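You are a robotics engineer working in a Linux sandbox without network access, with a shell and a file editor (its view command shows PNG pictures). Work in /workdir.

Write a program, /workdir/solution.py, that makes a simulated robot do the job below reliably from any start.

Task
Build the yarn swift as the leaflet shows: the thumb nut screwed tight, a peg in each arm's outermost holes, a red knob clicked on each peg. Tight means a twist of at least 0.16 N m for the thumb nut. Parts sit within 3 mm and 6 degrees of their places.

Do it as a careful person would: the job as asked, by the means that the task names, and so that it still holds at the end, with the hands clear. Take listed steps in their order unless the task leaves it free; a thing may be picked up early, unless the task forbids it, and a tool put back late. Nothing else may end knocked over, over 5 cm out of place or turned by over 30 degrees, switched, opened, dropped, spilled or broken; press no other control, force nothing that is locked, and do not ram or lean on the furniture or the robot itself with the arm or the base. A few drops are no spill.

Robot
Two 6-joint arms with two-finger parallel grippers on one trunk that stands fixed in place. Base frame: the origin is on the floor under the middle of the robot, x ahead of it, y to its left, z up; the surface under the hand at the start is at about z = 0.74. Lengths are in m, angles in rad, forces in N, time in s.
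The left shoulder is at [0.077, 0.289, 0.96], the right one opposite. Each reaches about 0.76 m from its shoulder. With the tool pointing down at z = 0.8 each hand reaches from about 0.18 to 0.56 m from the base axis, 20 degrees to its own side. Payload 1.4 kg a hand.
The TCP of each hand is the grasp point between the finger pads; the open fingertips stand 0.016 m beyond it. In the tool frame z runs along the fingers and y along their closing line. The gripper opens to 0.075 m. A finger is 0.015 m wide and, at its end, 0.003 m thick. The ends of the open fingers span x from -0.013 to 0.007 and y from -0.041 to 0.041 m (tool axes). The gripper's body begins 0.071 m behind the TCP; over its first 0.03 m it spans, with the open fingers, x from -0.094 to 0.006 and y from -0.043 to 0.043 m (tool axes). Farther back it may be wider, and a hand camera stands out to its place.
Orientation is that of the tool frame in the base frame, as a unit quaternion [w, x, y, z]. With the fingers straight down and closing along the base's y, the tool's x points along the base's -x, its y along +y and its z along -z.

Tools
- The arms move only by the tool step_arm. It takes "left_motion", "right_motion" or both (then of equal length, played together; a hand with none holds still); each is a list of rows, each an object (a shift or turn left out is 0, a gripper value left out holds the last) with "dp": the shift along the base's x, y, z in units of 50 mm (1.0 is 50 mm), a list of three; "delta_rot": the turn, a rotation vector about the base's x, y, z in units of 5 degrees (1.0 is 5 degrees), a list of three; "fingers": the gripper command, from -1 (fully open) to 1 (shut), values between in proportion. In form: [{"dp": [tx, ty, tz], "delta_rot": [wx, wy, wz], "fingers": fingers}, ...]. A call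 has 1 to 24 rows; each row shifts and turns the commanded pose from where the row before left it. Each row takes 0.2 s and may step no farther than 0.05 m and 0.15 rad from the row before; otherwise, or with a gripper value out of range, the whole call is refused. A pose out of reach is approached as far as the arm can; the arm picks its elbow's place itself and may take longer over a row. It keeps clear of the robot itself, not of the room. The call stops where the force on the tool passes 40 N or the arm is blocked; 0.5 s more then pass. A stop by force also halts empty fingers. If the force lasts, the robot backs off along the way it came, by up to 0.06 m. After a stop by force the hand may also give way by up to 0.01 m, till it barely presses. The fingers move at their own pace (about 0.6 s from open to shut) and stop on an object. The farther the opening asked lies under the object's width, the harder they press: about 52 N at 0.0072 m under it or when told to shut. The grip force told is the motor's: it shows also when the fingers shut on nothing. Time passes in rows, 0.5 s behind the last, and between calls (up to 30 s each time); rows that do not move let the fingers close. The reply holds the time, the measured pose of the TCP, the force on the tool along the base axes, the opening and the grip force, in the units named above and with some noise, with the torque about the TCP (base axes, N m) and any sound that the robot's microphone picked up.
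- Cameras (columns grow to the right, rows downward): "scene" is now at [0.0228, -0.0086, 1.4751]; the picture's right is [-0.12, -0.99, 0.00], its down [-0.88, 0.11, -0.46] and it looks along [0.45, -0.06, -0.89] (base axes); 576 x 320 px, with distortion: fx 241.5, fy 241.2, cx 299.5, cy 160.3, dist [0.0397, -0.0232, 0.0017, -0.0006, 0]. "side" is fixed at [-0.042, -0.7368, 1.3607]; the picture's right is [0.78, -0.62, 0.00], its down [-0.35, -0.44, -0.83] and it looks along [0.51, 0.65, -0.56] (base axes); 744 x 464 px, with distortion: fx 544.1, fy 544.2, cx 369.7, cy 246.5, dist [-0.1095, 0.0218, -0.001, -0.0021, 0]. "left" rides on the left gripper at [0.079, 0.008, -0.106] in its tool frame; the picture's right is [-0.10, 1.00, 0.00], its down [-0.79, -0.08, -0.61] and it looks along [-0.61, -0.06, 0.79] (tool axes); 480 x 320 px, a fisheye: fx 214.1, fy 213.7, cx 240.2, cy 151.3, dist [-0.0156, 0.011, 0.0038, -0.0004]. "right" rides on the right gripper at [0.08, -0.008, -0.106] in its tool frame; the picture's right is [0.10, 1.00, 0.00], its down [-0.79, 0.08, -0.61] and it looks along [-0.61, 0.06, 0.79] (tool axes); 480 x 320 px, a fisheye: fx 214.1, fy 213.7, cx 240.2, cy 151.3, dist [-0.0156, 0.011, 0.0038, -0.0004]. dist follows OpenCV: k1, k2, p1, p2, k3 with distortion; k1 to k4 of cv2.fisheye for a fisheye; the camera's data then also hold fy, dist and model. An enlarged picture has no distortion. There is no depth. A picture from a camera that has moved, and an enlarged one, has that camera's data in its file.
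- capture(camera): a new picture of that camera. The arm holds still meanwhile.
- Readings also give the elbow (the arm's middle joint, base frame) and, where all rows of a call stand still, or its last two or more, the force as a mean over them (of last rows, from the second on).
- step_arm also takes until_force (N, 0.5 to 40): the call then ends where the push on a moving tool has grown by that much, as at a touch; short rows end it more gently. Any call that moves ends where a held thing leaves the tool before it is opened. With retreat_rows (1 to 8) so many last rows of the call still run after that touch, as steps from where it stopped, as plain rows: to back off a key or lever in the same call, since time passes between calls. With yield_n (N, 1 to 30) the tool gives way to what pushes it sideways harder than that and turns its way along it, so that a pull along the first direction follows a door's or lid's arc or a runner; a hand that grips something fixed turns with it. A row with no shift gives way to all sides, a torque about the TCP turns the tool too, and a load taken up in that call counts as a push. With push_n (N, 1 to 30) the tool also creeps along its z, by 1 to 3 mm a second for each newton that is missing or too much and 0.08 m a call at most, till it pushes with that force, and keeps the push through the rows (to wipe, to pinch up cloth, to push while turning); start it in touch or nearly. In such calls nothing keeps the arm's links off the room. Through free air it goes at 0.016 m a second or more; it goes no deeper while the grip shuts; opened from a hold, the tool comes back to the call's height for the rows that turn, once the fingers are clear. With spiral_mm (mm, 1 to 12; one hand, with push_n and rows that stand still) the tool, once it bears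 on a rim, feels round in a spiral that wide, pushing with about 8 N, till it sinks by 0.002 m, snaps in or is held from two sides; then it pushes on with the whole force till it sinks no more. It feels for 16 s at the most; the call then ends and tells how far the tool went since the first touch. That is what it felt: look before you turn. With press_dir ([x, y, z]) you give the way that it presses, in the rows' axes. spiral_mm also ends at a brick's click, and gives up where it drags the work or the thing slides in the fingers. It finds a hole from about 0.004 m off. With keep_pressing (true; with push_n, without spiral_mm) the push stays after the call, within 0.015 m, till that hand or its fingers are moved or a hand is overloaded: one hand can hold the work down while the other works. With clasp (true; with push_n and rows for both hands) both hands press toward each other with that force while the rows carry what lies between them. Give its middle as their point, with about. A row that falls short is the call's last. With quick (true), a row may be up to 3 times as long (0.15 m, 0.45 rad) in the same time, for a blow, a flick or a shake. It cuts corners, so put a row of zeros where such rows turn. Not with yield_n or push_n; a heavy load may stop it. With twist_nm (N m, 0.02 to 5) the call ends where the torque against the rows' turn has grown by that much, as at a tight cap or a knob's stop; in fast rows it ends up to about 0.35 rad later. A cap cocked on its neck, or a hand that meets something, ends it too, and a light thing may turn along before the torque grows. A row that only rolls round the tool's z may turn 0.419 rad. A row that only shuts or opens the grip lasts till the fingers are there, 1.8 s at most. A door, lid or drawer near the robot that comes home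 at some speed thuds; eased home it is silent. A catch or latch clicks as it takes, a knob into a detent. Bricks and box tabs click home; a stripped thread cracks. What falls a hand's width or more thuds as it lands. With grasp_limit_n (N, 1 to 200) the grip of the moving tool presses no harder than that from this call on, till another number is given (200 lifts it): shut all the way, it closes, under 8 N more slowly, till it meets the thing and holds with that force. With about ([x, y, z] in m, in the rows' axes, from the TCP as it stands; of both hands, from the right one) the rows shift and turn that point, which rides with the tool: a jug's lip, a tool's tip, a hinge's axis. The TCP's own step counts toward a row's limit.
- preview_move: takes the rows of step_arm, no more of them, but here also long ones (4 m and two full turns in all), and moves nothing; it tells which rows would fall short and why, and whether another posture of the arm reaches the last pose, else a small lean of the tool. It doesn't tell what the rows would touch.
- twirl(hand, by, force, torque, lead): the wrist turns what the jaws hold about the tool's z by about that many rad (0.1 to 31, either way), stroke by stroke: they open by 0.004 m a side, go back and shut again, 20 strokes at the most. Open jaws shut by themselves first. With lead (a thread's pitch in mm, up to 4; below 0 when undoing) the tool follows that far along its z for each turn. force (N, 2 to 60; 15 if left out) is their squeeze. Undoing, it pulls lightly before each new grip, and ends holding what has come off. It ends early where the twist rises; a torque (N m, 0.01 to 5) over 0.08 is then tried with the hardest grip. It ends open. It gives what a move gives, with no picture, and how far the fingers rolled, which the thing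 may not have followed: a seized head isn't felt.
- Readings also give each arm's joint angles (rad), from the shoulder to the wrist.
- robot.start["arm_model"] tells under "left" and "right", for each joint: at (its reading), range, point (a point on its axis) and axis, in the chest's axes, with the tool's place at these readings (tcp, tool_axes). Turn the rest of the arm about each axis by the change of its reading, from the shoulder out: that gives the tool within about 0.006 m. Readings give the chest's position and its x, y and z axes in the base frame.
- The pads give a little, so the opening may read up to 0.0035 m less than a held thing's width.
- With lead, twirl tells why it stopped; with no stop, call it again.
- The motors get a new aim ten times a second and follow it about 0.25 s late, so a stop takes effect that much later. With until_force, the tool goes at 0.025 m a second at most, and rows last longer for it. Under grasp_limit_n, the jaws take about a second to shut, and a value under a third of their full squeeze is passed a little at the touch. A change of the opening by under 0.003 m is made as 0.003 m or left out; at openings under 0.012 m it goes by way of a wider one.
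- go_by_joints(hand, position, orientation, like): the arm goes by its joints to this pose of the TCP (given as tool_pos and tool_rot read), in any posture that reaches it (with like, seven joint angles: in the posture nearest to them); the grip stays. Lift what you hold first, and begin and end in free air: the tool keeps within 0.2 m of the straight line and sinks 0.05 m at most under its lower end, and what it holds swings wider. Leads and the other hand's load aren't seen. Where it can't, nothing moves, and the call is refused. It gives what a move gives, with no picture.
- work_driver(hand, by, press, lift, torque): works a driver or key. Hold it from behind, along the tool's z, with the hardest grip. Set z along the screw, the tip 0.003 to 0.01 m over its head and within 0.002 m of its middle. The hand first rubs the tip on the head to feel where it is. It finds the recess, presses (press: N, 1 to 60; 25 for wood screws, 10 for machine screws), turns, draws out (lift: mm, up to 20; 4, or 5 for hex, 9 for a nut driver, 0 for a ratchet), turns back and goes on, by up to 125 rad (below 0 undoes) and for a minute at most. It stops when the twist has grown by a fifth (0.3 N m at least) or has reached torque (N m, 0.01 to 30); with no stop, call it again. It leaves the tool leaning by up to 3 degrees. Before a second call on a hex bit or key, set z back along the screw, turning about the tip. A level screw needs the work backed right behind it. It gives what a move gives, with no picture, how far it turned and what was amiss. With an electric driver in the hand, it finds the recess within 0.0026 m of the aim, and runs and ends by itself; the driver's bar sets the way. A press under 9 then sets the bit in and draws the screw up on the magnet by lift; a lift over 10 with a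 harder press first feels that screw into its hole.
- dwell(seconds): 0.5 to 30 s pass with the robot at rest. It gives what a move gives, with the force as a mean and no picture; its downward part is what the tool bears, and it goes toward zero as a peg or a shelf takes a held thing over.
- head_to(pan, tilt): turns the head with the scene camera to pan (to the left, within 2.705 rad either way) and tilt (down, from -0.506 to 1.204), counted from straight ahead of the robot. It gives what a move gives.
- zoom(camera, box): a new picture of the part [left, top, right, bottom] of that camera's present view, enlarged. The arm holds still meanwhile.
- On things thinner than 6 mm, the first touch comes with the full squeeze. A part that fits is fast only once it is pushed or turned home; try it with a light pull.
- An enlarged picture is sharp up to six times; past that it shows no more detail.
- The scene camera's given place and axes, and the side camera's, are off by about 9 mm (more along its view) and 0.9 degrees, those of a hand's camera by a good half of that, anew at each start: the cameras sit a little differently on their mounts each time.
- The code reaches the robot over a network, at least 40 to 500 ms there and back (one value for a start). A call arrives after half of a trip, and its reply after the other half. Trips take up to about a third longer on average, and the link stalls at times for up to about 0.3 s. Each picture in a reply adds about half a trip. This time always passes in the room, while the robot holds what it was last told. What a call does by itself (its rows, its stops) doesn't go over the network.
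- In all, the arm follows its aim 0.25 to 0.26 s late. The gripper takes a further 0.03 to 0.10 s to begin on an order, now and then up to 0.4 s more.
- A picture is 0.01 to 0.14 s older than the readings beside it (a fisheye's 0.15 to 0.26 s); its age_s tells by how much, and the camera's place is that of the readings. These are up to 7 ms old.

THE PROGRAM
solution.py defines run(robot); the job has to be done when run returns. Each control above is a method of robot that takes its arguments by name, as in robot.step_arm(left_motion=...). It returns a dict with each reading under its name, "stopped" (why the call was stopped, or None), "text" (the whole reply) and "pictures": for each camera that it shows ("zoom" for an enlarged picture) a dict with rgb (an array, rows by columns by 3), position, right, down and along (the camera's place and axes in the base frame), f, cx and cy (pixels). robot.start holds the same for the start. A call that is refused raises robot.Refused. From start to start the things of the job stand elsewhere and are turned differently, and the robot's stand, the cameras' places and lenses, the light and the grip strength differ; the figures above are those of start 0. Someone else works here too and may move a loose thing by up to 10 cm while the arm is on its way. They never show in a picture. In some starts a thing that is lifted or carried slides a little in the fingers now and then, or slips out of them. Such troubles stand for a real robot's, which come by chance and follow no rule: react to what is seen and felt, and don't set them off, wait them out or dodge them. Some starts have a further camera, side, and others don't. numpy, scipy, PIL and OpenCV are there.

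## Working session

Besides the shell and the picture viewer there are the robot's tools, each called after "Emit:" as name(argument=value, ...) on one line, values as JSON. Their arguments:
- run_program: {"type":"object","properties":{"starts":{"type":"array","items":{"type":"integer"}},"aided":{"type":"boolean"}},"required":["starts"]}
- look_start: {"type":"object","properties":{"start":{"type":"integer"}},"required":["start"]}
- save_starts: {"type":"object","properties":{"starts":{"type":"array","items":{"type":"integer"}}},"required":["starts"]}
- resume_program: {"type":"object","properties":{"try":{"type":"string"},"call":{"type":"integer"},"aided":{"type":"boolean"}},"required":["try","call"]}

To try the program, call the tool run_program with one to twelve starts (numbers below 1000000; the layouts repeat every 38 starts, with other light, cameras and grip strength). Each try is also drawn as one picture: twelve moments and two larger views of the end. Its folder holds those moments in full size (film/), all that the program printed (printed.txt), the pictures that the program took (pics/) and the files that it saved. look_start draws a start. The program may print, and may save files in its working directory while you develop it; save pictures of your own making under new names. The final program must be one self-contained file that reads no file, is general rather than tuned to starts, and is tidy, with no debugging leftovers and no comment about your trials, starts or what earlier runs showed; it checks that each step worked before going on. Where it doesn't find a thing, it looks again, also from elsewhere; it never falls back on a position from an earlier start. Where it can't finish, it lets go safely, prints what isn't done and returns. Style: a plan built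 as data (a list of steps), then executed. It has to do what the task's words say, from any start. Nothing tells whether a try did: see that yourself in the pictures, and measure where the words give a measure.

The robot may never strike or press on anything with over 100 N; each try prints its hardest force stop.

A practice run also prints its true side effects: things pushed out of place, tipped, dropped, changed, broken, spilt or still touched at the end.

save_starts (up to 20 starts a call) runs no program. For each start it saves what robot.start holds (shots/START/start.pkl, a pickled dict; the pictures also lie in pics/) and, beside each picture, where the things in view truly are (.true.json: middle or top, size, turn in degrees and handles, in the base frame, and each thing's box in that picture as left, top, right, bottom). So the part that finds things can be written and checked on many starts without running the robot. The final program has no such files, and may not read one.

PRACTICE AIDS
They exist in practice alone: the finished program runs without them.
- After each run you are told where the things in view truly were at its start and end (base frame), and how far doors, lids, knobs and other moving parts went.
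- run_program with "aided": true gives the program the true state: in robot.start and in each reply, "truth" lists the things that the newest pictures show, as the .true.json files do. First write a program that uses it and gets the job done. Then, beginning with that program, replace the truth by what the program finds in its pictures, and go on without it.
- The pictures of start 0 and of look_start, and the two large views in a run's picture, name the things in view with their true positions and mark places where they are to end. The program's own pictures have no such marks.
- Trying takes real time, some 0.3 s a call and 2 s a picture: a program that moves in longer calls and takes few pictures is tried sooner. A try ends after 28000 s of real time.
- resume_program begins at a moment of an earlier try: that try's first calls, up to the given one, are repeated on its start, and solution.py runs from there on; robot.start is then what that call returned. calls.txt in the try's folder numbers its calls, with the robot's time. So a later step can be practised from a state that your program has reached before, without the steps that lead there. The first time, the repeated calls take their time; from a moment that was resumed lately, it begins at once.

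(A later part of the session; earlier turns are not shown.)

View /workdir/tmp/m.png

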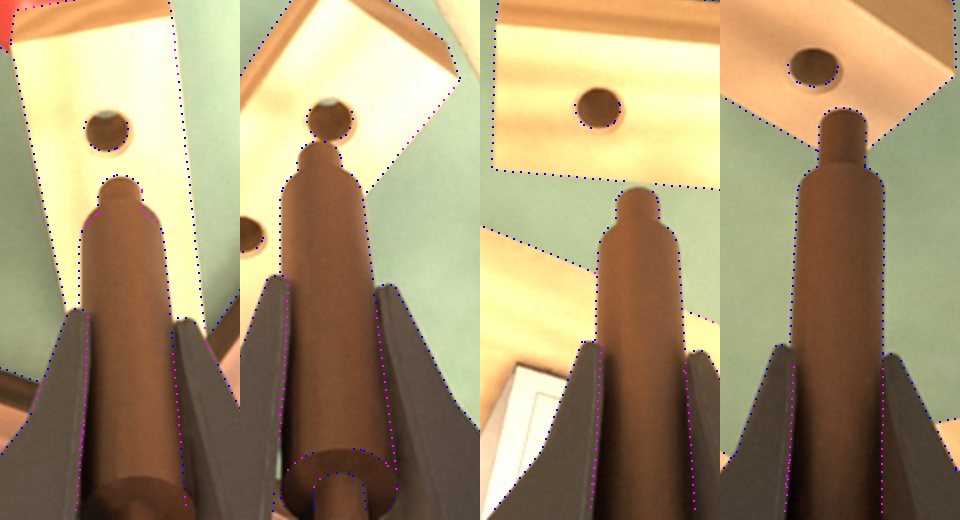

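```bash
cd /workdir && wc -l src/*.py && cat src/a_geom.py src/b_model.py
```

```text
  134 src/a_geom.py
  227 src/b_model.py
  274 src/c_vision.py
  228 src/d_arm.py
  173 src/e_find.py
  182 src/f_bench.py
  245 src/g_hands.py
  317 src/h_skills.py
  218 src/i_plan.py
 1998 total
"""Builds the yarn swift: feet, spacer, washer, arms, thumb nut, pegs and knobs.

The arms are soft and their readings are degrees off, so every fine move is aimed by
fitting a solid model of the kit to the hand camera's pictures. The job itself is the
list PLAN at the end of the file.
"""
import contextlib
import copy
import functools
import itertools
from collections import Counter, namedtuple

import cv2
import numpy as np
from scipy.spatial import ConvexHull, cKDTree
from scipy.spatial.transform import Rotation

MM = 0.001
DEG = np.pi / 180
X, Y, Z = np.eye(3)


# --------------------------------------------------------------------------- rigid motions

def unit(v):
    return v / (np.linalg.norm(v, axis=-1, keepdims=True) + 1e-12)


def turn(rotvec):
    return cv2.Rodrigues(np.asarray(rotvec, float))[0]


def rotvec(R):
    return Rotation.from_matrix(R).as_rotvec()


def squared(R):
    """The rotation nearest to a matrix of rounded axes."""
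    return Rotation.from_matrix(R).as_matrix()


def pose(p=(0, 0, 0), R=None):
    T = np.eye(4)
    T[:3, 3] = p
    if R is not None:
        T[:3, :3] = R
    return T


def flat(x, y, z, yaw=0.0):
    return pose((x, y, z), turn(Z * yaw))


def inv(T):
    return pose(-T[:3, :3].T @ T[:3, 3], T[:3, :3].T)


def apply(T, points):
    return np.asarray(points) @ T[:3, :3].T + T[:3, 3]


def twist(d):
    """The motion that a six-vector (shift, turn) stands for."""
    return pose(d[:3], turn(d[3:]))


def untwist(T):
    return np.r_[T[:3, 3], rotvec(T[:3, :3])]


def shifted(T, v):
    return pose(T[:3, 3] + v, T[:3, :3])


def turned(T, w, about):
    R = turn(w)
    return pose(about + R @ (T[:3, 3] - about), R @ T[:3, :3])


def pose_errors(goals, poses):
    """Shift and turn, in base axes, from each pose to its goal."""
    turns = Rotation.from_matrix(goals[:, :3, :3] @ poses[:, :3, :3].transpose(0, 2, 1))
    return np.c_[goals[:, :3, 3] - poses[:, :3, 3], turns.as_rotvec()]


def nudged(poses, error):
    """Poses shifted and turned, each about its own origin, by a six-vector in base axes."""
    poses = np.array(poses)
    poses[..., :3, 3] += error[:3]
    poses[..., :3, :3] = turn(error[3:]) @ poses[..., :3, :3]
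    return poses


def swing(a, b):
    """The shortest turn, as a rotation vector, from direction a to direction b."""
    axis = np.cross(a, b)
    if np.linalg.norm(axis) < 1e-9 and a @ b < 0:
        return np.pi * unit(np.cross(a, [0.3, 0.5, 0.8]))
    return unit(axis) * np.arctan2(np.linalg.norm(axis), a @ b)


def yaw_of(T):
    return np.arctan2(T[1, 0], T[0, 0])


def tilt_of(T):
    return np.arccos(np.clip(T[2, 2], -1, 1))


def wrap(angle, period=2 * np.pi):
    return (angle + period / 2) % period - period / 2


def spun_like(T, other, step=1e-9):
    """A pose turned about its own z, by whole steps, to be as like another as it can."""
    return T @ flat(0, 0, 0, step * np.round(yaw_of(inv(T) @ other) / step))


def heading(angle):
    return np.array([np.cos(angle), np.sin(angle), 0.0])


def spread(shift_mm, turn_deg):
    """Covariance of a pose from standard deviations along and about its own axes."""
    return np.diag(np.r_[np.ones(3) * shift_mm * MM, np.ones(3) * turn_deg * DEG] ** 2)


def carry_over(cov, T):
    """A covariance given in one frame, seen from the frame that stands at T in it."""
    R, p = T[:3, :3], T[:3, 3]
    A = np.zeros((6, 6))
    A[:3, :3] = A[3:, 3:] = R.T
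    A[:3, 3:] = R.T @ np.cross(np.eye(3), p).T
    return A @ cov @ A.T


# --------------------------------------------------------------------------- the solid model

# stuff: its two hues and its lightness (see features), counted from those of the green mat
LOOKS = {"mat": (0, 0, 0), "wood": (0.35, -0.11, 0.04), "dark": (0.45, -0.05, -0.15),
         "rim": (0.42, -0.08, -0.15), "steel": (0.17, 0.09, 0.0), "white": (0.19, 0.1, 0.2),
         "brass": (0.3, -0.46, -0.22), "red": (0.95, 0.02, -0.17), "hole": (0.5, -0.2, -0.5),
         "finger": (0.2, 0.1, -0.33), "shade": (0.45, -0.05, -0.32), "unknown": (0, 0, 0)}
GLARE = {"wood": (0.23, -0.04, 0.14), "dark": (0.33, -0.01, 0.0),      # a second look, by the light
         "brass": (0.2, -0.05, 0.2), "steel": (0.17, 0.05, -0.2), "shade": (0.33, -0.01, -0.2)}
STUFF = list(LOOKS)
PALETTE = np.array([[LOOKS[s] for s in STUFF], [GLARE.get(s, LOOKS[s]) for s in STUFF]], np.float32)


class Solid:
    """A convex solid of one stuff, given by its corners in mm."""

    def __init__(self, corners, stuff, edges=True):
        corners = np.asarray(corners, float) * MM
        hull = ConvexHull(corners)
        self.stuff = STUFF.index(stuff)
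        self.corners = corners[hull.vertices]
        self.centre = (corners.max(0) + corners.min(0)) / 2
        self.radius = np.linalg.norm(corners - self.centre, axis=1).max()
        self.planes = np.unique(np.round(hull.equations, 7), axis=0)
        pieces = []
        for face, (simplex, others) in enumerate(zip(hull.simplices, hull.neighbors)):
            for k, other in enumerate(others):
                n, m = hull.equations[face, :3], hull.equations[other, :3]
                if other > face and n @ m < 0.99999:
                    a, b = corners[np.delete(simplex, k)]
                    t = np.linspace(0, 1, int(np.linalg.norm(b - a) / 0.008) + 2)[:, None]
                    line = a + t * (b - a)
                    pieces += [(p, q, n, m) for p, q in zip(line, line[1:])]
        self.pieces = np.array(pieces).reshape(-1, 4, 3)
        ends = self.pieces[:, :2].reshape(-1, 3)
        self.samples = ends[np.unique(np.round(ends / 0.004), axis=0, return_index=True)[1]]
        if not edges:
            self.pieces = self.pieces[:0]

    def hit(self, origin, rays):
        """How far each ray goes before it enters the solid (inf if it never does)."""
        depth = np.full(len(rays), np.inf)
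        to_centre = self.centre - origin
        near = np.flatnonzero(to_centre @ to_centre - (rays @ to_centre) ** 2 < self.radius ** 2)
        slope = rays[near] @ self.planes[:, :3].T
        t = -(self.planes[:, :3] @ origin + self.planes[:, 3]) / np.where(slope == 0, 1e-12, slope)
        enter = np.where(slope < 0, t, -np.inf).max(1)
        leave = np.where(slope >= 0, t, np.inf).min(1)
        inside = (enter < leave) & (enter > 0)
        depth[near[inside]] = enter[inside]
        return depth

    def moved(self, T):
        other = copy.copy(self)
        other.corners, other.centre = apply(T, self.corners), apply(T, self.centre)
        other.samples = apply(T, self.samples)
        normals = self.planes[:, :3] @ T[:3, :3].T
        other.planes = np.c_[normals, self.planes[:, 3] - normals @ T[:3, 3]]
        other.pieces = self.pieces @ T[:3, :3].T + np.outer([1, 1, 0, 0], T[:3, 3])
        return other

    def gap(self, points):
        """A lower bound of each point's distance from the solid; below zero inside it."""
        return (points @ self.planes[:, :3].T + self.planes[:, 3]).max(1)


def box(x, y, z, stuff, edges=True):
    return Solid(list(itertools.product(x, y, z)), stuff, edges)


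def lathe(profile, stuff, x=0.0, sides=32, edges=True):
    """A turned solid from (radius, height) pairs."""
    angles = np.arange(sides) * 2 * np.pi / sides
    grow = 2 / (1 + np.cos(np.pi / sides))
    return Solid([(x + grow * r * np.cos(a), grow * r * np.sin(a), z)
                  for r, z in profile for a in angles], stuff, edges)


def bore(radius, low, high, x=0.0):
    """A hole, drawn as a dark disc just under either face."""
    return lathe([(radius, low + 0.8), (radius, high - 0.8)], "hole", x, 20)


def bar(length, stuff, notch_up, holes=()):
    """A half-lapped bar with its origin under its middle."""
    half, lap = length / 2, (0, 9) if notch_up else (9, 18)
    ends = [box((s * NOTCH, s * half), (-15, 15), (0, 18), stuff) for s in (-1, 1)]
    return (ends + [box((-NOTCH, NOTCH), (-15, 15), lap, stuff), bore(4.35, *lap)]
            + [bore(4.35, 0, 18, s * x) for x in holes for s in (-1, 1)])


def finger(side):
    """One finger in the tool's axes, with its inner face at y = 0."""
    def slab(*levels):
        return [(x, side * y, z) for level, z in levels for x, y in level]
    return [Solid(slab(*levels), "finger") for levels in zip(FINGER, FINGER[1:])]


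NOTCH = 15.6
HOLES = (100, 130, 160)
FINGER = [([(6.0, 0), (6.0, 2.7), (-6.7, 2.7), (-6.7, 0)], 16.0),
          ([(6.3, 0.95), (6.3, 7.6), (-30.8, 5.3), (-30.8, 0.95)], -11.5),
          ([(8.0, 4.1), (8.0, 27.5), (-73.6, 12.0), (-73.6, 4.1)], -62.0)]
MAT, STEP = np.array([(-150, 170), (-410, 410)]), 9       # the board's extent and thickness
RACK = np.array([(41, 69), (-390, -210)])
TOP = 0.74 + STEP * MM
# where the board's post and rack hold their parts
FIXTURES = {"washer": [flat(-0.010, 0.190, 0.008)],
            "peg": [flat(0.055, y, 0.003) for y in (-0.233, -0.278, -0.323, -0.368)]}
SHAPES = {
    "board": [box(*MAT, (-1, 0), "mat"), box(*MAT, (-STEP, -1), "rim", edges=False),
              box((-190, 900), (-1200, 1200), (-30, -STEP), "wood", edges=False),
              box(*RACK, (0, 18), "wood"),
              lathe([(3.7, 0), (3.7, 18)], "wood", sides=12).moved(FIXTURES["washer"][0] @ flat(0, 0, -0.008))],
    "foot": bar(250, "dark", True)[:3] + [lathe([(3.85, 9), (3.85, 89.2), (3.05, 90)], "steel", sides=20)],
    "cross foot": bar(250, "dark", False),
    "lower arm": bar(360, "wood", True, HOLES),
    "upper arm": bar(360, "wood", False, HOLES),
    "spacer": [lathe([(19, 0), (20, 1), (20, 7), (16, 13)], "wood"),
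               lathe([(16, 12), (16, 22)], "wood"),
               lathe([(16, 21), (20, 27), (20, 33), (19, 34)], "wood"), bore(4.35, 0, 34)],
    "washer": [lathe([(16.5, 0), (17, 0.5), (17, 5.5), (16.5, 6)], "white")],
    "nut": [lathe([(11.6, 0), (13.5, 2), (13.5, 17), (11.6, 19)], "brass"), bore(4.8, 0, 19)],
    "peg": [lathe([(2.85, 0), (3.85, 1), (3.85, 15)], "dark", sides=20),
            lathe([(6.85, 15), (6.85, 82)], "dark", sides=24),
            lathe([(3, 82), (3, 88), (2.3, 89)], "dark", sides=16)],
    "knob": [lathe([(11.4, 0), (12, 1), (12, 10), (11.6, 12), (10, 16), (6.5, 19), (2, 20)],
                   "red", sides=24)],
    "gripper": [box((-94, 10), (-50, 50), (-100, -63), "finger", edges=False),
                lathe([(36, -210), (36, -100)], "finger", x=-44, sides=12, edges=False)],
    "camera": [box((60, 100), (-26, 26), (-135, -90), "finger", edges=False)],
    "leaflet": [Solid([(x, y, z) for x, z in ((178, -9), (328, 251), (380, -9)) for y in (-235, 235)],
                      "unknown", edges=False)],
    "platform": [box((-80, 157), (-432, 432), (805, 865), "unknown", edges=False)],
}
SHADED = {"peg": [lathe([(6.8, 81.8), (6.8, 82.1)], "shade", sides=24)]}      # while under the hand
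FINGERS = {side: finger(side) for side in (1, -1)}


def extent(kind):
    """Half the width, and the height, of a kind of part."""
    return np.vstack([solid.corners for solid in SHAPES[kind]]).max(0)[1:]


class Body:
    """A thing with its pose T, in the room or, when carried, in the tool's frame.

    A part that is built in rides on its base and moves with it; home is its place there,
    or in the hand.
    """

    def __init__(self, kind, T, cov=None, carried=False):
        self.kind, self.T, self.cov, self.carried = kind, T, cov, carried
        self.solids = list(SHAPES[kind])
        self.base, self.home, self.riders = None, None, []
        self.support, self.seen = 0.0, 0

    @property
    def p(self):
        return self.T[:3, 3]

    @property
    def seat(self):
        return self.T if self.base is None else inv(self.base.T) @ self.T

    @property
    def middle(self):
        return apply(self.T, Z * extent(self.kind)[1] / 2)

    @property
    def expected(self):
        return self.seat if self.home is None else spun_like(self.home, self.seat)

    @property
    def chain(self):
        """The body and all that it rides on."""
        return [self] + (self.base.chain if self.base else [])

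    @property
    def family(self):
        return [self] + [body for rider in self.riders for body in rider.family]

    def place(self, T):
        seats = [rider.seat for rider in self.riders]
        self.T = pose(T[:3, 3], squared(T[:3, :3]))
        for rider, seat in zip(self.riders, seats):
            rider.place(self.T @ seat)

    def mount(self, base, seat=None):
        if self.base is not None:
            self.base.riders = [rider for rider in self.base.riders if rider is not self]
        self.base, self.home = base, seat
        if base is not None:
            base.riders = base.riders + [self]
            self.place(base.T @ seat)


def gripper(opening):
    hand = Body("gripper", pose(), spread(5, 0.5), carried=True)
    for side, solids in FINGERS.items():
        hand.solids += [solid.moved(pose(Y * side * opening / 2)) for solid in solids]
    return hand


class Room:
    """The solids of some bodies, to measure gaps from."""

    def __init__(self, bodies):
        self.solids = [solid.moved(body.T) for body in bodies for solid in body.solids
                       if solid.stuff != STUFF.index("hole")]
        self.centres = np.array([solid.centre for solid in self.solids])
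        self.radii = np.array([solid.radius for solid in self.solids])

    def gap(self, solids, T, enough=0.03):
        """The smallest gap, up to enough, between the room and solids that stand at T."""
        least, back = enough, inv(T)
        for mine in solids:
            centre = apply(T, mine.centre)
            apart = np.linalg.norm(self.centres - centre, axis=1) - self.radii - mine.radius
            for k in np.flatnonzero(apart < least):
                theirs = self.solids[k]
                if theirs.gap(centre[None])[0] < mine.radius + least:
                    least = min(least, theirs.gap(apply(T, mine.samples)).min(),
                                mine.gap(apply(back, theirs.samples)).min())
        return least
```

```bash
cd /workdir && cat src/c_vision.py src/d_arm.py
```

```text
# --------------------------------------------------------------------------- fitting pictures

def features(rgb):
    """Two hues and a lightness, all such that a colour cast cancels in a difference."""
    r, g, b = np.moveaxis(np.log(np.asarray(rgb, np.float32) + 12), -1, 0)
    return np.stack([r - g, 0.7 * (b - g), 0.15 * (r + g + b)], -1)


MAT_LOOK = np.float32([-0.18, -0.1, 2.3])
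SWELL = 0.25 * MM                                         # how much an outline may be off its model all round


class View:
    """One picture with its lens."""

    def __init__(self, picture):
        self.rgb = np.asarray(picture["rgb"], np.float32)
        self.smooth = cv2.GaussianBlur(self.rgb, (0, 0), 0.7)
        self.features = features(self.smooth)
        self.green = np.float32((self.features[..., :2] < (-0.05, -0.02)).all(-1))
        greens = self.features[self.green > 0]
        self.tones = self.features - (np.median(greens, 0) if len(greens) > 500 else MAT_LOOK)
        self.f = np.array([picture["f"], picture.get("fy", picture["f"])])
        self.centre = np.array([picture["cx"], picture["cy"]])
        self.size = np.array(self.rgb.shape[1::-1])
        self.dist, self.fisheye = picture.get("dist"), picture.get("model") == "fisheye"
        axes = np.column_stack([picture["right"], picture["down"], picture["along"]])
        self.T = pose(picture["position"], Rotation.from_matrix(axes).as_matrix())

    def project(self, P):
        """Pixels of points given in the camera's axes."""
        xy, z, k = P[..., :2], P[..., 2:], self.dist
        if self.fisheye:
            r = np.linalg.norm(xy, axis=-1, keepdims=True) + 1e-12
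            t = np.arctan2(r, z)
            xy = xy / r * t * np.polyval([k[3], k[2], k[1], k[0], 1], t * t)
        else:
            xy = xy / np.maximum(z, 1e-4)
            if k is not None:
                r = np.minimum((xy ** 2).sum(-1, keepdims=True), 2.5)
                x, y = xy[..., :1], xy[..., 1:]
                xy = xy * np.polyval([k[4], k[1], k[0], 1], r) + np.concatenate(
                    [2 * k[2] * x * y + k[3] * (r + 2 * x * x),
                     k[2] * (r + 2 * y * y) + 2 * k[3] * x * y], -1)
        return xy * self.f + self.centre

    def rays(self, uv):
        """Directions, in the camera's axes, that pixels look along."""
        xy = ((np.asarray(uv, float) - self.centre) / self.f).reshape(-1, 1, 2)
        if self.dist is not None:
            lens = cv2.fisheye if self.fisheye else cv2
            xy = lens.undistortPoints(xy, np.eye(3), np.array(self.dist, float))
        return unit(np.c_[xy.reshape(-1, 2), np.ones(len(xy))])

    def shows(self, uv, margin=3):
        inside = ((uv > margin) & (uv < self.size - 1 - margin)).all(-1)
        if self.fisheye:
            inside &= np.linalg.norm(uv - self.centre, axis=-1) < 0.48 * self.size[0] - margin
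        return inside


def read(image, uv):
    return cv2.remap(image, uv.astype(np.float32), None, cv2.INTER_LINEAR,
                     borderMode=cv2.BORDER_REPLICATE)


def cast(placed, rays):
    """Depth, stuff and body of the first solid on each ray from the camera."""
    depth = np.full(len(rays), np.inf)
    stuff, owner = np.full(len(rays), STUFF.index("unknown")), np.full(len(rays), -1)
    for index, (body, M) in enumerate(placed):
        origin, local = inv(M)[:3, 3], rays @ M[:3, :3]
        for solid in body.solids:
            d = solid.hit(origin, local) - (0.002 if solid.stuff == STUFF.index("hole") else 0)
            nearer = d < depth
            depth[nearer], stuff[nearer], owner[nearer] = d[nearer], solid.stuff, index
    return depth, stuff, owner


class Outline:
    """Points on the edges that a view should show, with the contrast expected across each."""

    def __init__(self, view, placed, only=None, step=4.0):
        found = [np.zeros((0, 8))]
        for index, (body, M) in enumerate(placed):
            if only is None or body in only:
                found += [self._contour(view, solid, M, index, step) for solid in body.solids]
        found = np.vstack(found)
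        P, out, owner, stuff = found[:, :3], found[:, 3:6], found[:, 6].astype(int), found[:, 7]
        far = np.linalg.norm(P, axis=1)
        aside = out * far[:, None] / view.f[0]
        depth, seen, whose = (a.reshape(4, -1) for a in cast(
            placed, unit(np.vstack([P + k * aside for k in (-2.0, -0.6, 0.6, 3.0)]))))
        contrast = PALETTE[:, seen[2]] - PALETTE[:, seen[1]]
        keep = ((seen[0] == stuff) & (seen[1] == stuff) & (whose[1] == owner)
                & (np.abs(depth[1] - far) < 0.008) & (depth[2] > far - 0.003)
                & (seen[2] == seen[3]) & (seen[2] != STUFF.index("unknown"))
                & (np.linalg.norm(contrast[0], axis=1) > 0.12))
        self.P, self.out, self.owner = P[keep], out[keep], owner[keep]
        self.contrast = contrast[:, keep] / np.maximum((contrast[:, keep] ** 2).sum(2, keepdims=True), 0.03)
        self.uv = view.project(self.P)
        along = view.project(self.P + 1e-5 * np.cross(self.out, unit(self.P))) - self.uv
        normal = unit(along[:, ::-1] * [1, -1])
        across = ((view.project(self.P + 1e-5 * self.out) - self.uv) * normal).sum(1) / 1e-5
        self.normal, self.scale = normal * np.sign(across)[:, None], np.abs(across)

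    @staticmethod
    def _contour(view, solid, M, index, step):
        origin = inv(M)[:3, 3]
        a, b, n, m = solid.pieces.transpose(1, 0, 2)
        rim = (((a - origin) * n).sum(1) > 0) != (((a - origin) * m).sum(1) > 0)
        if solid.stuff == STUFF.index("hole"):
            rim = (np.abs(n[:, 2] - m[:, 2]) > 0.5) & (np.abs(a[:, 2] - origin[2])
                                                       < np.abs(solid.centre[2] - origin[2]))
        a, b, outward = apply(M, a[rim]), apply(M, b[rim]), (n + m)[rim]
        ua, ub = view.project(a), view.project(b)
        length = np.linalg.norm(ub - ua, axis=1) * (view.shows(ua, -20) | view.shows(ub, -20))
        length = np.cumsum(np.minimum(length, 100) * (a[:, 2] > 0.01))
        if not len(length) or length[-1] < step:
            return np.zeros((0, 8))
        marks = np.arange(step / 2, length[-1], step)
        k = np.searchsorted(length, marks)
        t = (length[k] - marks) / np.diff(np.r_[0, length])[k]
        P = b[k] + t[:, None] * (a - b)[k]
        out = unit(np.cross((b - a)[k], P))
        if solid.stuff == STUFF.index("hole"):
            outward = outward * [1, 1, 0]
        out *= np.sign((out * (outward[k] @ M[:3, :3].T)).sum(1))[:, None]
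        rows = np.c_[P, out, np.full(len(P), index), np.full(len(P), solid.stuff)]
        return rows[view.shows(view.project(P))]

    def likeness(self, change):
        """How well changes of colour, one row for each point, agree with the expected ones."""
        wanted = self.contrast[:, :, None]
        share = (change * wanted).sum(-1)
        amiss = np.sqrt(np.maximum((change ** 2).sum(-1) * (wanted ** 2).sum(-1) - share ** 2, 0))
        return (share - 0.5 * amiss).max(0)

    def measure(self, view, reach):
        """How many pixels outward each edge truly lies, and whether it was found."""
        s = np.arange(-reach - 3, reach + 4)
        profile = read(view.features, self.uv[:, None] + s[:, None] * self.normal[:, None])
        like = self.likeness(profile[:, 4:] - profile[:, :-4])
        peak = (like[:, 1:-1] >= like[:, :-2]) & (like[:, 1:-1] >= like[:, 2:])
        like, s = like[:, 1:-1] * peak, s[3:-3]
        best = (np.minimum(like, 0.8) * np.exp(-0.6 * (s / reach) ** 2)).argmax(1)
        offset, found = s[best].astype(float), like[np.arange(len(best)), best] > 0.25
        fine = np.arange(-2.5, 2.6, 0.5)
        for _ in range(2):
            colour = read(view.smooth, self.uv[:, None]
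                          + (offset[:, None] + fine)[..., None] * self.normal[:, None])
            inner, outer = colour[:, :2].mean(1, keepdims=True), colour[:, -2:].mean(1, keepdims=True)
            share = ((colour - inner) * (outer - inner)).sum(-1) / (((outer - inner) ** 2).sum(-1) + 1)
            offset += np.clip(5.5 * (0.5 - np.clip(share, 0, 1).mean(1)), -1, 1)
        return offset, found

    def scan(self, view, motions, width):
        """Mean likeness of the outline after each of many motions in the camera's axes."""
        if not len(self.P):
            return np.zeros(len(motions))
        uv = view.project(np.einsum("mij,nj->nmi", motions[:, :3, :3], self.P) + motions[:, :3, 3])
        blurred = cv2.GaussianBlur(view.features, (0, 0), 0.5 * width)
        aside = width * self.normal[:, None]
        like = self.likeness(read(blurred, uv + aside) - read(blurred, uv - aside))
        return (np.clip(like, 0, 0.8) * view.shows(uv)).mean(0)


class Sight:
    """Pictures from one standing camera, whose pose C in the room is known to within cov.

    mount is the camera's pose in the tool's frame, where carried bodies are given.
    """

    def __init__(self, views, C, cov, mount=None):
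        self.views, self.C, self.cov, self.mount = list(views), C, cov, mount

    def frame(self, body):
        return inv(self.mount if body.carried else self.C)

    def place(self, bodies):
        return [(body, self.frame(body) @ body.T) for body in bodies]

    def ground(self, view, uv, z):
        """Where the rays of pixels meet the level z."""
        rays = view.rays(uv) @ self.C[:3, :3].T
        return self.C[:3, 3] + rays * ((z - self.C[2, 3]) / np.minimum(rays[:, 2:], -0.05))

    def aim(self, bodies, span):
        """Turns the camera to where the room's edges agree best with the first view."""
        view = self.views[0]
        for span, count in ((span, 15), (span / 5, 7)):
            outline = Outline(view, self.place(bodies), [b for b in bodies if not b.carried], 9)
            grid = np.linspace(-span, span, count)
            turns = list(itertools.product(grid, grid, np.linspace(-span, span, 5) * 0.7))
            motions = np.array([pose(R=turn(w)) for w in turns])
            score = outline.scan(view, motions, max(2.0, view.f[0] * (grid[1] - grid[0]) * 0.7))
            self.C = self.C @ inv(motions[score.argmax()])

    def seek(self, body, bodies, axis, about, turns, span, pace=0.002):
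        """Moves a body to where it best agrees with the first view: turned about an axis by
        any of these angles, and shifted across that axis by up to span."""
        view, frame, start, best = self.views[0], self.frame(body), body.T, (-np.inf,)
        steps = np.arange(-span, span + 1e-9, pace)
        shifts = np.array(list(itertools.product(steps, steps))) @ np.eye(3)[axis == 0]
        width = max(2.0, view.f[0] * pace / np.linalg.norm(apply(frame, about)))
        for group in np.array_split(turns, int(np.ptp(turns) / 0.28) + 1):
            body.place(turned(start, axis * group.mean(), about))
            poses = np.repeat([turned(start, axis * angle, about) for angle in group], len(shifts), 0)
            poses[:, :3, 3] += np.tile(shifts, (len(group), 1))
            outline = Outline(view, self.place(bodies), body.family, 6)
            score = outline.scan(view, frame @ poses @ inv(frame @ body.T), width)
            score -= 0.03 * np.add.outer(np.abs(group), np.linalg.norm(shifts, axis=1) / (span + pace)).ravel()
            best = max(best, (score.max(), poses[score.argmax()]), key=lambda b: b[0])
        body.place(best[1])

    def fit(self, bodies, free=(), reaches=(10, 6, 4, 3, 3), camera=True, only=None, start=None):
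        """Adjusts the camera and the free bodies, each held to its prior, to the edges seen."""
        movers = list(free)
        priors = [self.C if start is None else start] + [b.expected for b in movers]
        weights = [np.linalg.inv(c) for c in [self.cov if camera else np.eye(6) * 1e-14]
                   + [b.cov for b in movers]]
        for reach in reaches:
            placed = self.place(bodies)
            rows, offsets, owners, shown = [np.zeros((0, 6 + 7 * len(movers)))], [[]], [[]], [[]]
            for view in self.views:
                outline = Outline(view, placed, only, 3.0 if view.fisheye else 5.0)
                if len(outline.P):
                    closer = 1.0 if view is self.views[0] or reach < 4 else 1.5
                    offset, found = outline.measure(view, int(reach * closer))
                    rows.append(self._slopes(outline, placed, movers)[found])
                    offsets.append(offset[found])
                    owners.append(outline.owner[found])
                    shown.append(outline.owner)
            J, r = np.vstack(rows), np.concatenate(offsets)
            drift = np.concatenate([untwist(inv(T0) @ T) for T0, T in
                                    zip(priors, [self.C] + [b.seat for b in movers])]
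                                   + [np.zeros(len(movers))])
            prior = np.eye(len(drift)) / SWELL ** 2
            for k, w in enumerate(weights):
                prior[6 * k:6 * k + 6, 6 * k:6 * k + 6] = w
            d = np.zeros(len(drift))
            for width in np.array([1.0, 0.7, 0.5, 0.4, 0.3, 0.25]) * reach:
                w = 0.5 / (1 + ((r - J @ d) / width) ** 2) ** 2
                H = J.T @ (J * w[:, None]) + prior
                d = np.linalg.solve(H, J.T @ (w * r) - prior @ drift)
            self.C = self.C @ twist(d[:6])
            for k, body in enumerate(movers, 1):
                body.place(body.T @ twist(d[6 * k:6 * k + 6]))
        agree = np.concatenate(owners)[np.abs(r - J @ d) < 1.3]
        shown = np.concatenate(shown)
        for index, body in enumerate(bodies):
            if only is None or body in only:
                body.seen = int((shown == index).sum())
                body.support = (agree == index).sum() / max(body.seen, 1)
        return len(agree) / max(len(shown), 1)

    @staticmethod
    def _slopes(outline, placed, movers):
        """Pixels that each edge point moves outward for each motion of camera and bodies,
        and for each body's swelling."""
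        g = outline.out * outline.scale[:, None]
        J = np.zeros((len(g), 6 + 7 * len(movers)))
        bodies, frames = zip(*placed)
        in_room = np.array([not body.carried for body in bodies])[outline.owner]
        J[in_room, :6] = -np.c_[g, np.cross(outline.P, g)][in_room]
        for k, body in enumerate(movers):
            M = frames[bodies.index(body)]
            mine = np.array([other in body.family for other in bodies])[outline.owner]
            J[mine, 6 * k + 6:6 * k + 12] = np.c_[g @ M[:3, :3],
                                                  np.cross(outline.P - M[:3, 3], g) @ M[:3, :3]][mine]
            J[:, k - len(movers)] = outline.scale * (outline.owner == bodies.index(body))
        return J


# --------------------------------------------------------------------------- the arms

FRICTION = np.array([7, 26, 18, 22, 18, 18]) * 1e-3      # how far a moving joint trails its aim
SCATTER = np.array([1.5, 4, 4, 3, 3, 4]) * 1e-3          # how much a joint's stop scatters
STIFFNESS = np.array([80, 80, 80, 10, 10, 10])           # N m for each rad that a joint trails
OPEN = 0.075


class Setback(Exception):
    """A step did not go as it should."""


class Chain:
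    """The six joints of one arm."""

    def __init__(self, model, chest):
        used = [k for k, (low, high) in enumerate(model["range"]) if high > low]
        self.home = np.array(model["at"])[used]
        self.low, self.high = np.array(model["range"])[used].T
        self.points = apply(chest, np.array(model["point"])[used])
        self.axes = unit(np.array(model["axis"])[used] @ chest[:3, :3].T)
        self.tool = chest @ pose(model["tcp"], squared(np.array(model["tool_axes"]).T))
        upper, fore = unit(np.diff(self.points[1:4], axis=0))
        self.low[1:3] = -0.2, self.home[2] - np.arccos(upper @ fore) + 0.1

    def forward(self, q):
        """Tool poses and Jacobians for rows of joint angles."""
        q = np.atleast_2d(q)
        T = np.tile(np.eye(4), (len(q), 1, 1))
        axes, points = np.zeros((2, len(q), 6, 3))
        for k, (axis, point) in enumerate(zip(self.axes, self.points)):
            axes[:, k], points[:, k] = T[:, :3, :3] @ axis, T[:, :3, :3] @ point + T[:, :3, 3]
            step = np.tile(np.eye(4), (len(q), 1, 1))
            step[:, :3, :3] = Rotation.from_rotvec((q[:, k:k + 1] - self.home[k]) * axis).as_matrix()
            step[:, :3, 3] = point - step[:, :3, :3] @ point
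            T = T @ step
        T = T @ self.tool
        J = np.concatenate([np.cross(axes, T[:, None, :3, 3] - points), axes], 2)
        return T, J.transpose(0, 2, 1)

    def solve(self, goals, seed=None, offset=0.0):
        """Readings for tool poses, and how far each stays from its limits (-1: no reach)."""
        goals = np.reshape(goals, (-1, 4, 4))
        q = np.tile(self.home if seed is None else seed, (len(goals), 1))
        if seed is None:
            q[:, 0] += (self.bearing(goals[:, :3, 3]) - self.bearing(self.points[3])) * self.axes[0, 2]
            q[:, 5] = 0
        for _ in range(25):
            T, J = self.forward(q + offset)
            error = pose_errors(goals, T)
            if np.abs(error).max() < 2e-5:
                break
            Jt = J.transpose(0, 2, 1)
            step = (Jt @ np.linalg.solve(J @ Jt + 2e-5 * np.eye(6), error[..., None]))[..., 0]
            q = np.clip(q + step / np.maximum(1, np.abs(step).max(1, keepdims=True) / 0.5),
                        self.low, self.high)
        margin = np.minimum(q - self.low, self.high - q).min(1)
        return q, np.where(np.abs(error).max(1) < 1e-3, margin, -1.0)

    def bearing(self, points):
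        away = np.asarray(points)[..., :2] - self.points[0, :2]
        return np.arctan2(away[..., 1], away[..., 0])

    def distance(self, point):
        return np.linalg.norm((point - self.points[0])[:2])


class Arm:
    """One arm: its readings, what they are off by, and moves that allow for friction.

    Joint angles are always those that are read; poses are always true ones.
    """

    def __init__(self, robot, hand):
        start = robot.start
        chest = pose(start["chest position"], squared(np.array(start["chest axes"]).T))
        self.robot, self.hand, self.chain = robot, hand, Chain(start["arm_model"][hand], chest)
        self.q, self.load, self.lag = self.chain.home, None, np.array([-FRICTION, FRICTION])
        self.error, self.heard = np.zeros(12), ""
        self.doubt = np.diag(np.r_[0.02, 0.02, 0.03, [0.05] * 3, 0.012, 0.012, 0.004, [0.01] * 3] ** 2)
        self.note(start)
        self.aim, self.adrift, self.looked, self.calibrated = self.q.copy(), False, None, False
        self.lens = View(start["pictures"][hand])
        self.mount = inv(self.reading) @ self.lens.T

    def note(self, reply):
        w, *xyz = reply[self.hand + "_tool_rot"]
        self.reading = pose(reply[self.hand + "_tool_pos"], Rotation.from_quat([*xyz, w]).as_matrix())
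        self.q = self.chain.solve(self.reading, self.q)[0][0]
        self.opening, self.twist = reply[self.hand + "_opening"], reply[self.hand + "_torque"][2]
        self.heard += str(reply.get("heard") or "")
        return reply

    def forward(self, q):
        T, J = self.chain.forward(q + self.error[:6])
        return nudged(T, self.error[6:]), J

    def solve(self, goals, seed=None):
        return self.chain.solve(nudged(np.reshape(goals, (-1, 4, 4)), -self.error[6:]), seed,
                                self.error[:6])

    @property
    def T(self):
        return self.forward(self.q)[0][0]

    def since_look(self):
        """How far the joints have gone since the hand was last seen, at most 1; 4 before that."""
        return 4.0 if self.looked is None else min(1.0, np.abs(self.q - self.looked).max())

    def correct(self, T):
        """Shares what the tool is seen to be off by between the joints and a local remainder."""
        moved = min(1.0, self.since_look())
        self.doubt[6:, 6:] += spread(0.5 + 2 * moved, 0.1 + 0.4 * moved)
        poses, J = self.forward(self.q)
        H = np.c_[J[0], np.eye(6)]
        gain = self.doubt @ H.T @ np.linalg.inv(H @ self.doubt @ H.T)
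        self.doubt -= gain @ H @ self.doubt
        for _ in range(2):
            self.error += gain @ pose_errors(T[None], self.T[None])[0]
        self.looked = self.q.copy()

    def rows(self, aims, grip=None):
        """Rows that take the commanded pose through these joint angles."""
        poses = self.chain.forward(np.vstack([self.aim, aims]))[0]
        rows = []
        for step in pose_errors(poses[1:], poses[:-1]):
            count = int(max(np.linalg.norm(step[:3]) / 0.049, np.linalg.norm(step[3:]) / 0.148)) + 1
            row = {"dp": (step[:3] / count / 0.05).tolist(),
                   "delta_rot": (step[3:] / count / (5 * DEG)).tolist()}
            if grip is not None:
                row["fingers"] = float(np.clip(1 - 2 * grip / OPEN, -1, 1))
            rows += [row] * count
        return rows

    def send(self, aims, grip=None, **options):
        rows = self.rows(aims, grip)
        self.aim = np.array(aims[-1])
        for first in range(0, len(rows), 24):
            reply = self.note(self.robot.step_arm(
                **{self.hand + "_motion": rows[first:first + 24]}, **options))
            if reply["stopped"] or any(key.startswith(self.hand + " hand out") for key in reply):
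                self.aim, self.adrift = self.q.copy(), True
                break
        if self.load is not None and self.opening < 0.006:
            kind, self.load = self.load.kind, None
            raise Setback(f"the {kind} has left the fingers")
        return reply

    def follow(self, path, grip=None, free=True, push=0.0, **options):
        """Goes through joint angles, each joint aimed ahead by what its friction takes,
        and by what makes the tool press down with the force push.

        After a move in free air, what is left over goes into the next moves' allowance.
        """
        last, way, aims = self.q.copy(), np.zeros(6, int), []
        for q in path:
            moves = np.abs(q - last) > 1e-3
            way[moves], last[moves] = np.sign(q - last)[moves], q[moves]
            aims.append(last + np.choose(way + 1, [self.lag[0], self.lag.mean(0), self.lag[1]]))
        aims = list(aims - np.reshape(push, (-1, 1)) * self.forward(np.array(path))[1][:, 2] / STIFFNESS)
        adrift, self.adrift = self.adrift, False
        reply = self.send(aims + aims[-1:] * 2, grip, **options)
        if free and not self.adrift:
            if adrift:
                self.aim += self.q - last
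            else:
                share = np.array([(way < 0) * 0.7 + (way > 0) * 0.3, (way > 0) * 0.7 + (way < 0) * 0.3])
                self.lag += share * np.clip(last - self.q, -0.03, 0.03)
        self.adrift |= adrift and not free
        return reply

    def line(self, *goals, pace=0.03):
        """Joint angles along straight lines through tool poses."""
        poses = [self.T]
        for goal in goals:
            T, error = poses[-1], pose_errors(goal[None], poses[-1][None])[0]
            count = int(max(np.linalg.norm(error[:3]), 0.3 * np.linalg.norm(error[3:])) / pace) + 1
            poses += [nudged(T, error * t / count) for t in range(1, count + 1)]
        q, margin = self.solve(poses[1:], self.q)
        if margin.min() < 0:
            raise Setback(f"the {self.hand} hand does not reach that far")
        return q

    def sweep(self, *corners, pace=0.04):
        """Joint angles, a row's length apart, along straight lines through the corners."""
        path = [self.q]
        for corner in corners:
            q = path[-1]
            poses = self.chain.forward(q + np.linspace(0, 1, 9)[:, None] * (corner - q))[0]
            steps = pose_errors(poses[1:], poses[:-1])
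            count = int(8 * max(np.linalg.norm(steps[:, :3], axis=1).max(),
                                0.29 * np.linalg.norm(steps[:, 3:], axis=1).max()) / pace) + 1
            path += [q + (corner - q) * t / count for t in range(1, count + 1)]
        return np.array(path[1:])

    def move(self, *goals, pace=0.03, **options):
        return self.follow(self.line(*goals, pace=pace), **options)

    def grip(self, opening, **options):
        return self.send([self.aim], opening, **options)

    def trim(self, goal, point, slack, rounds=6):
        """Nudges those joints that best bring a point of the tool to its place at the goal.

        slack holds, as rows, shifts and turns of about the size that may be left over.
        Gives what is left over in those units.
        """
        weight, at = np.linalg.inv(slack).T, pose(point)
        for attempt in range(rounds + 1):
            T, J = (a[0] for a in self.forward(self.q))
            J[:3] += np.cross(J[3:].T, T[:3, :3] @ point).T
            A, error = weight @ J, weight @ pose_errors((goal @ at)[None], (T @ at)[None])[0]
            if np.abs(error).max() < 1 or attempt == rounds:
                return np.abs(error).max()
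            choices = []
            for chosen in map(np.array, itertools.product((False, True), repeat=6)):
                if chosen.any():
                    step = np.zeros(6)
                    step[chosen] = np.linalg.lstsq(A[:, chosen], error, rcond=None)[0]
                    scatter = ((A * SCATTER)[:, chosen] ** 2).sum() * (0.3 if attempt < rounds - 3 else 1)
                    choices.append((((error - A @ step) ** 2).sum() + 0.3 * np.abs(step / 0.05).sum()
                                    + scatter, step))
            cost, step = min(choices, key=lambda choice: choice[0])
            if cost > error @ error:
                return np.abs(error).max()
            self.follow([self.q + step])
```

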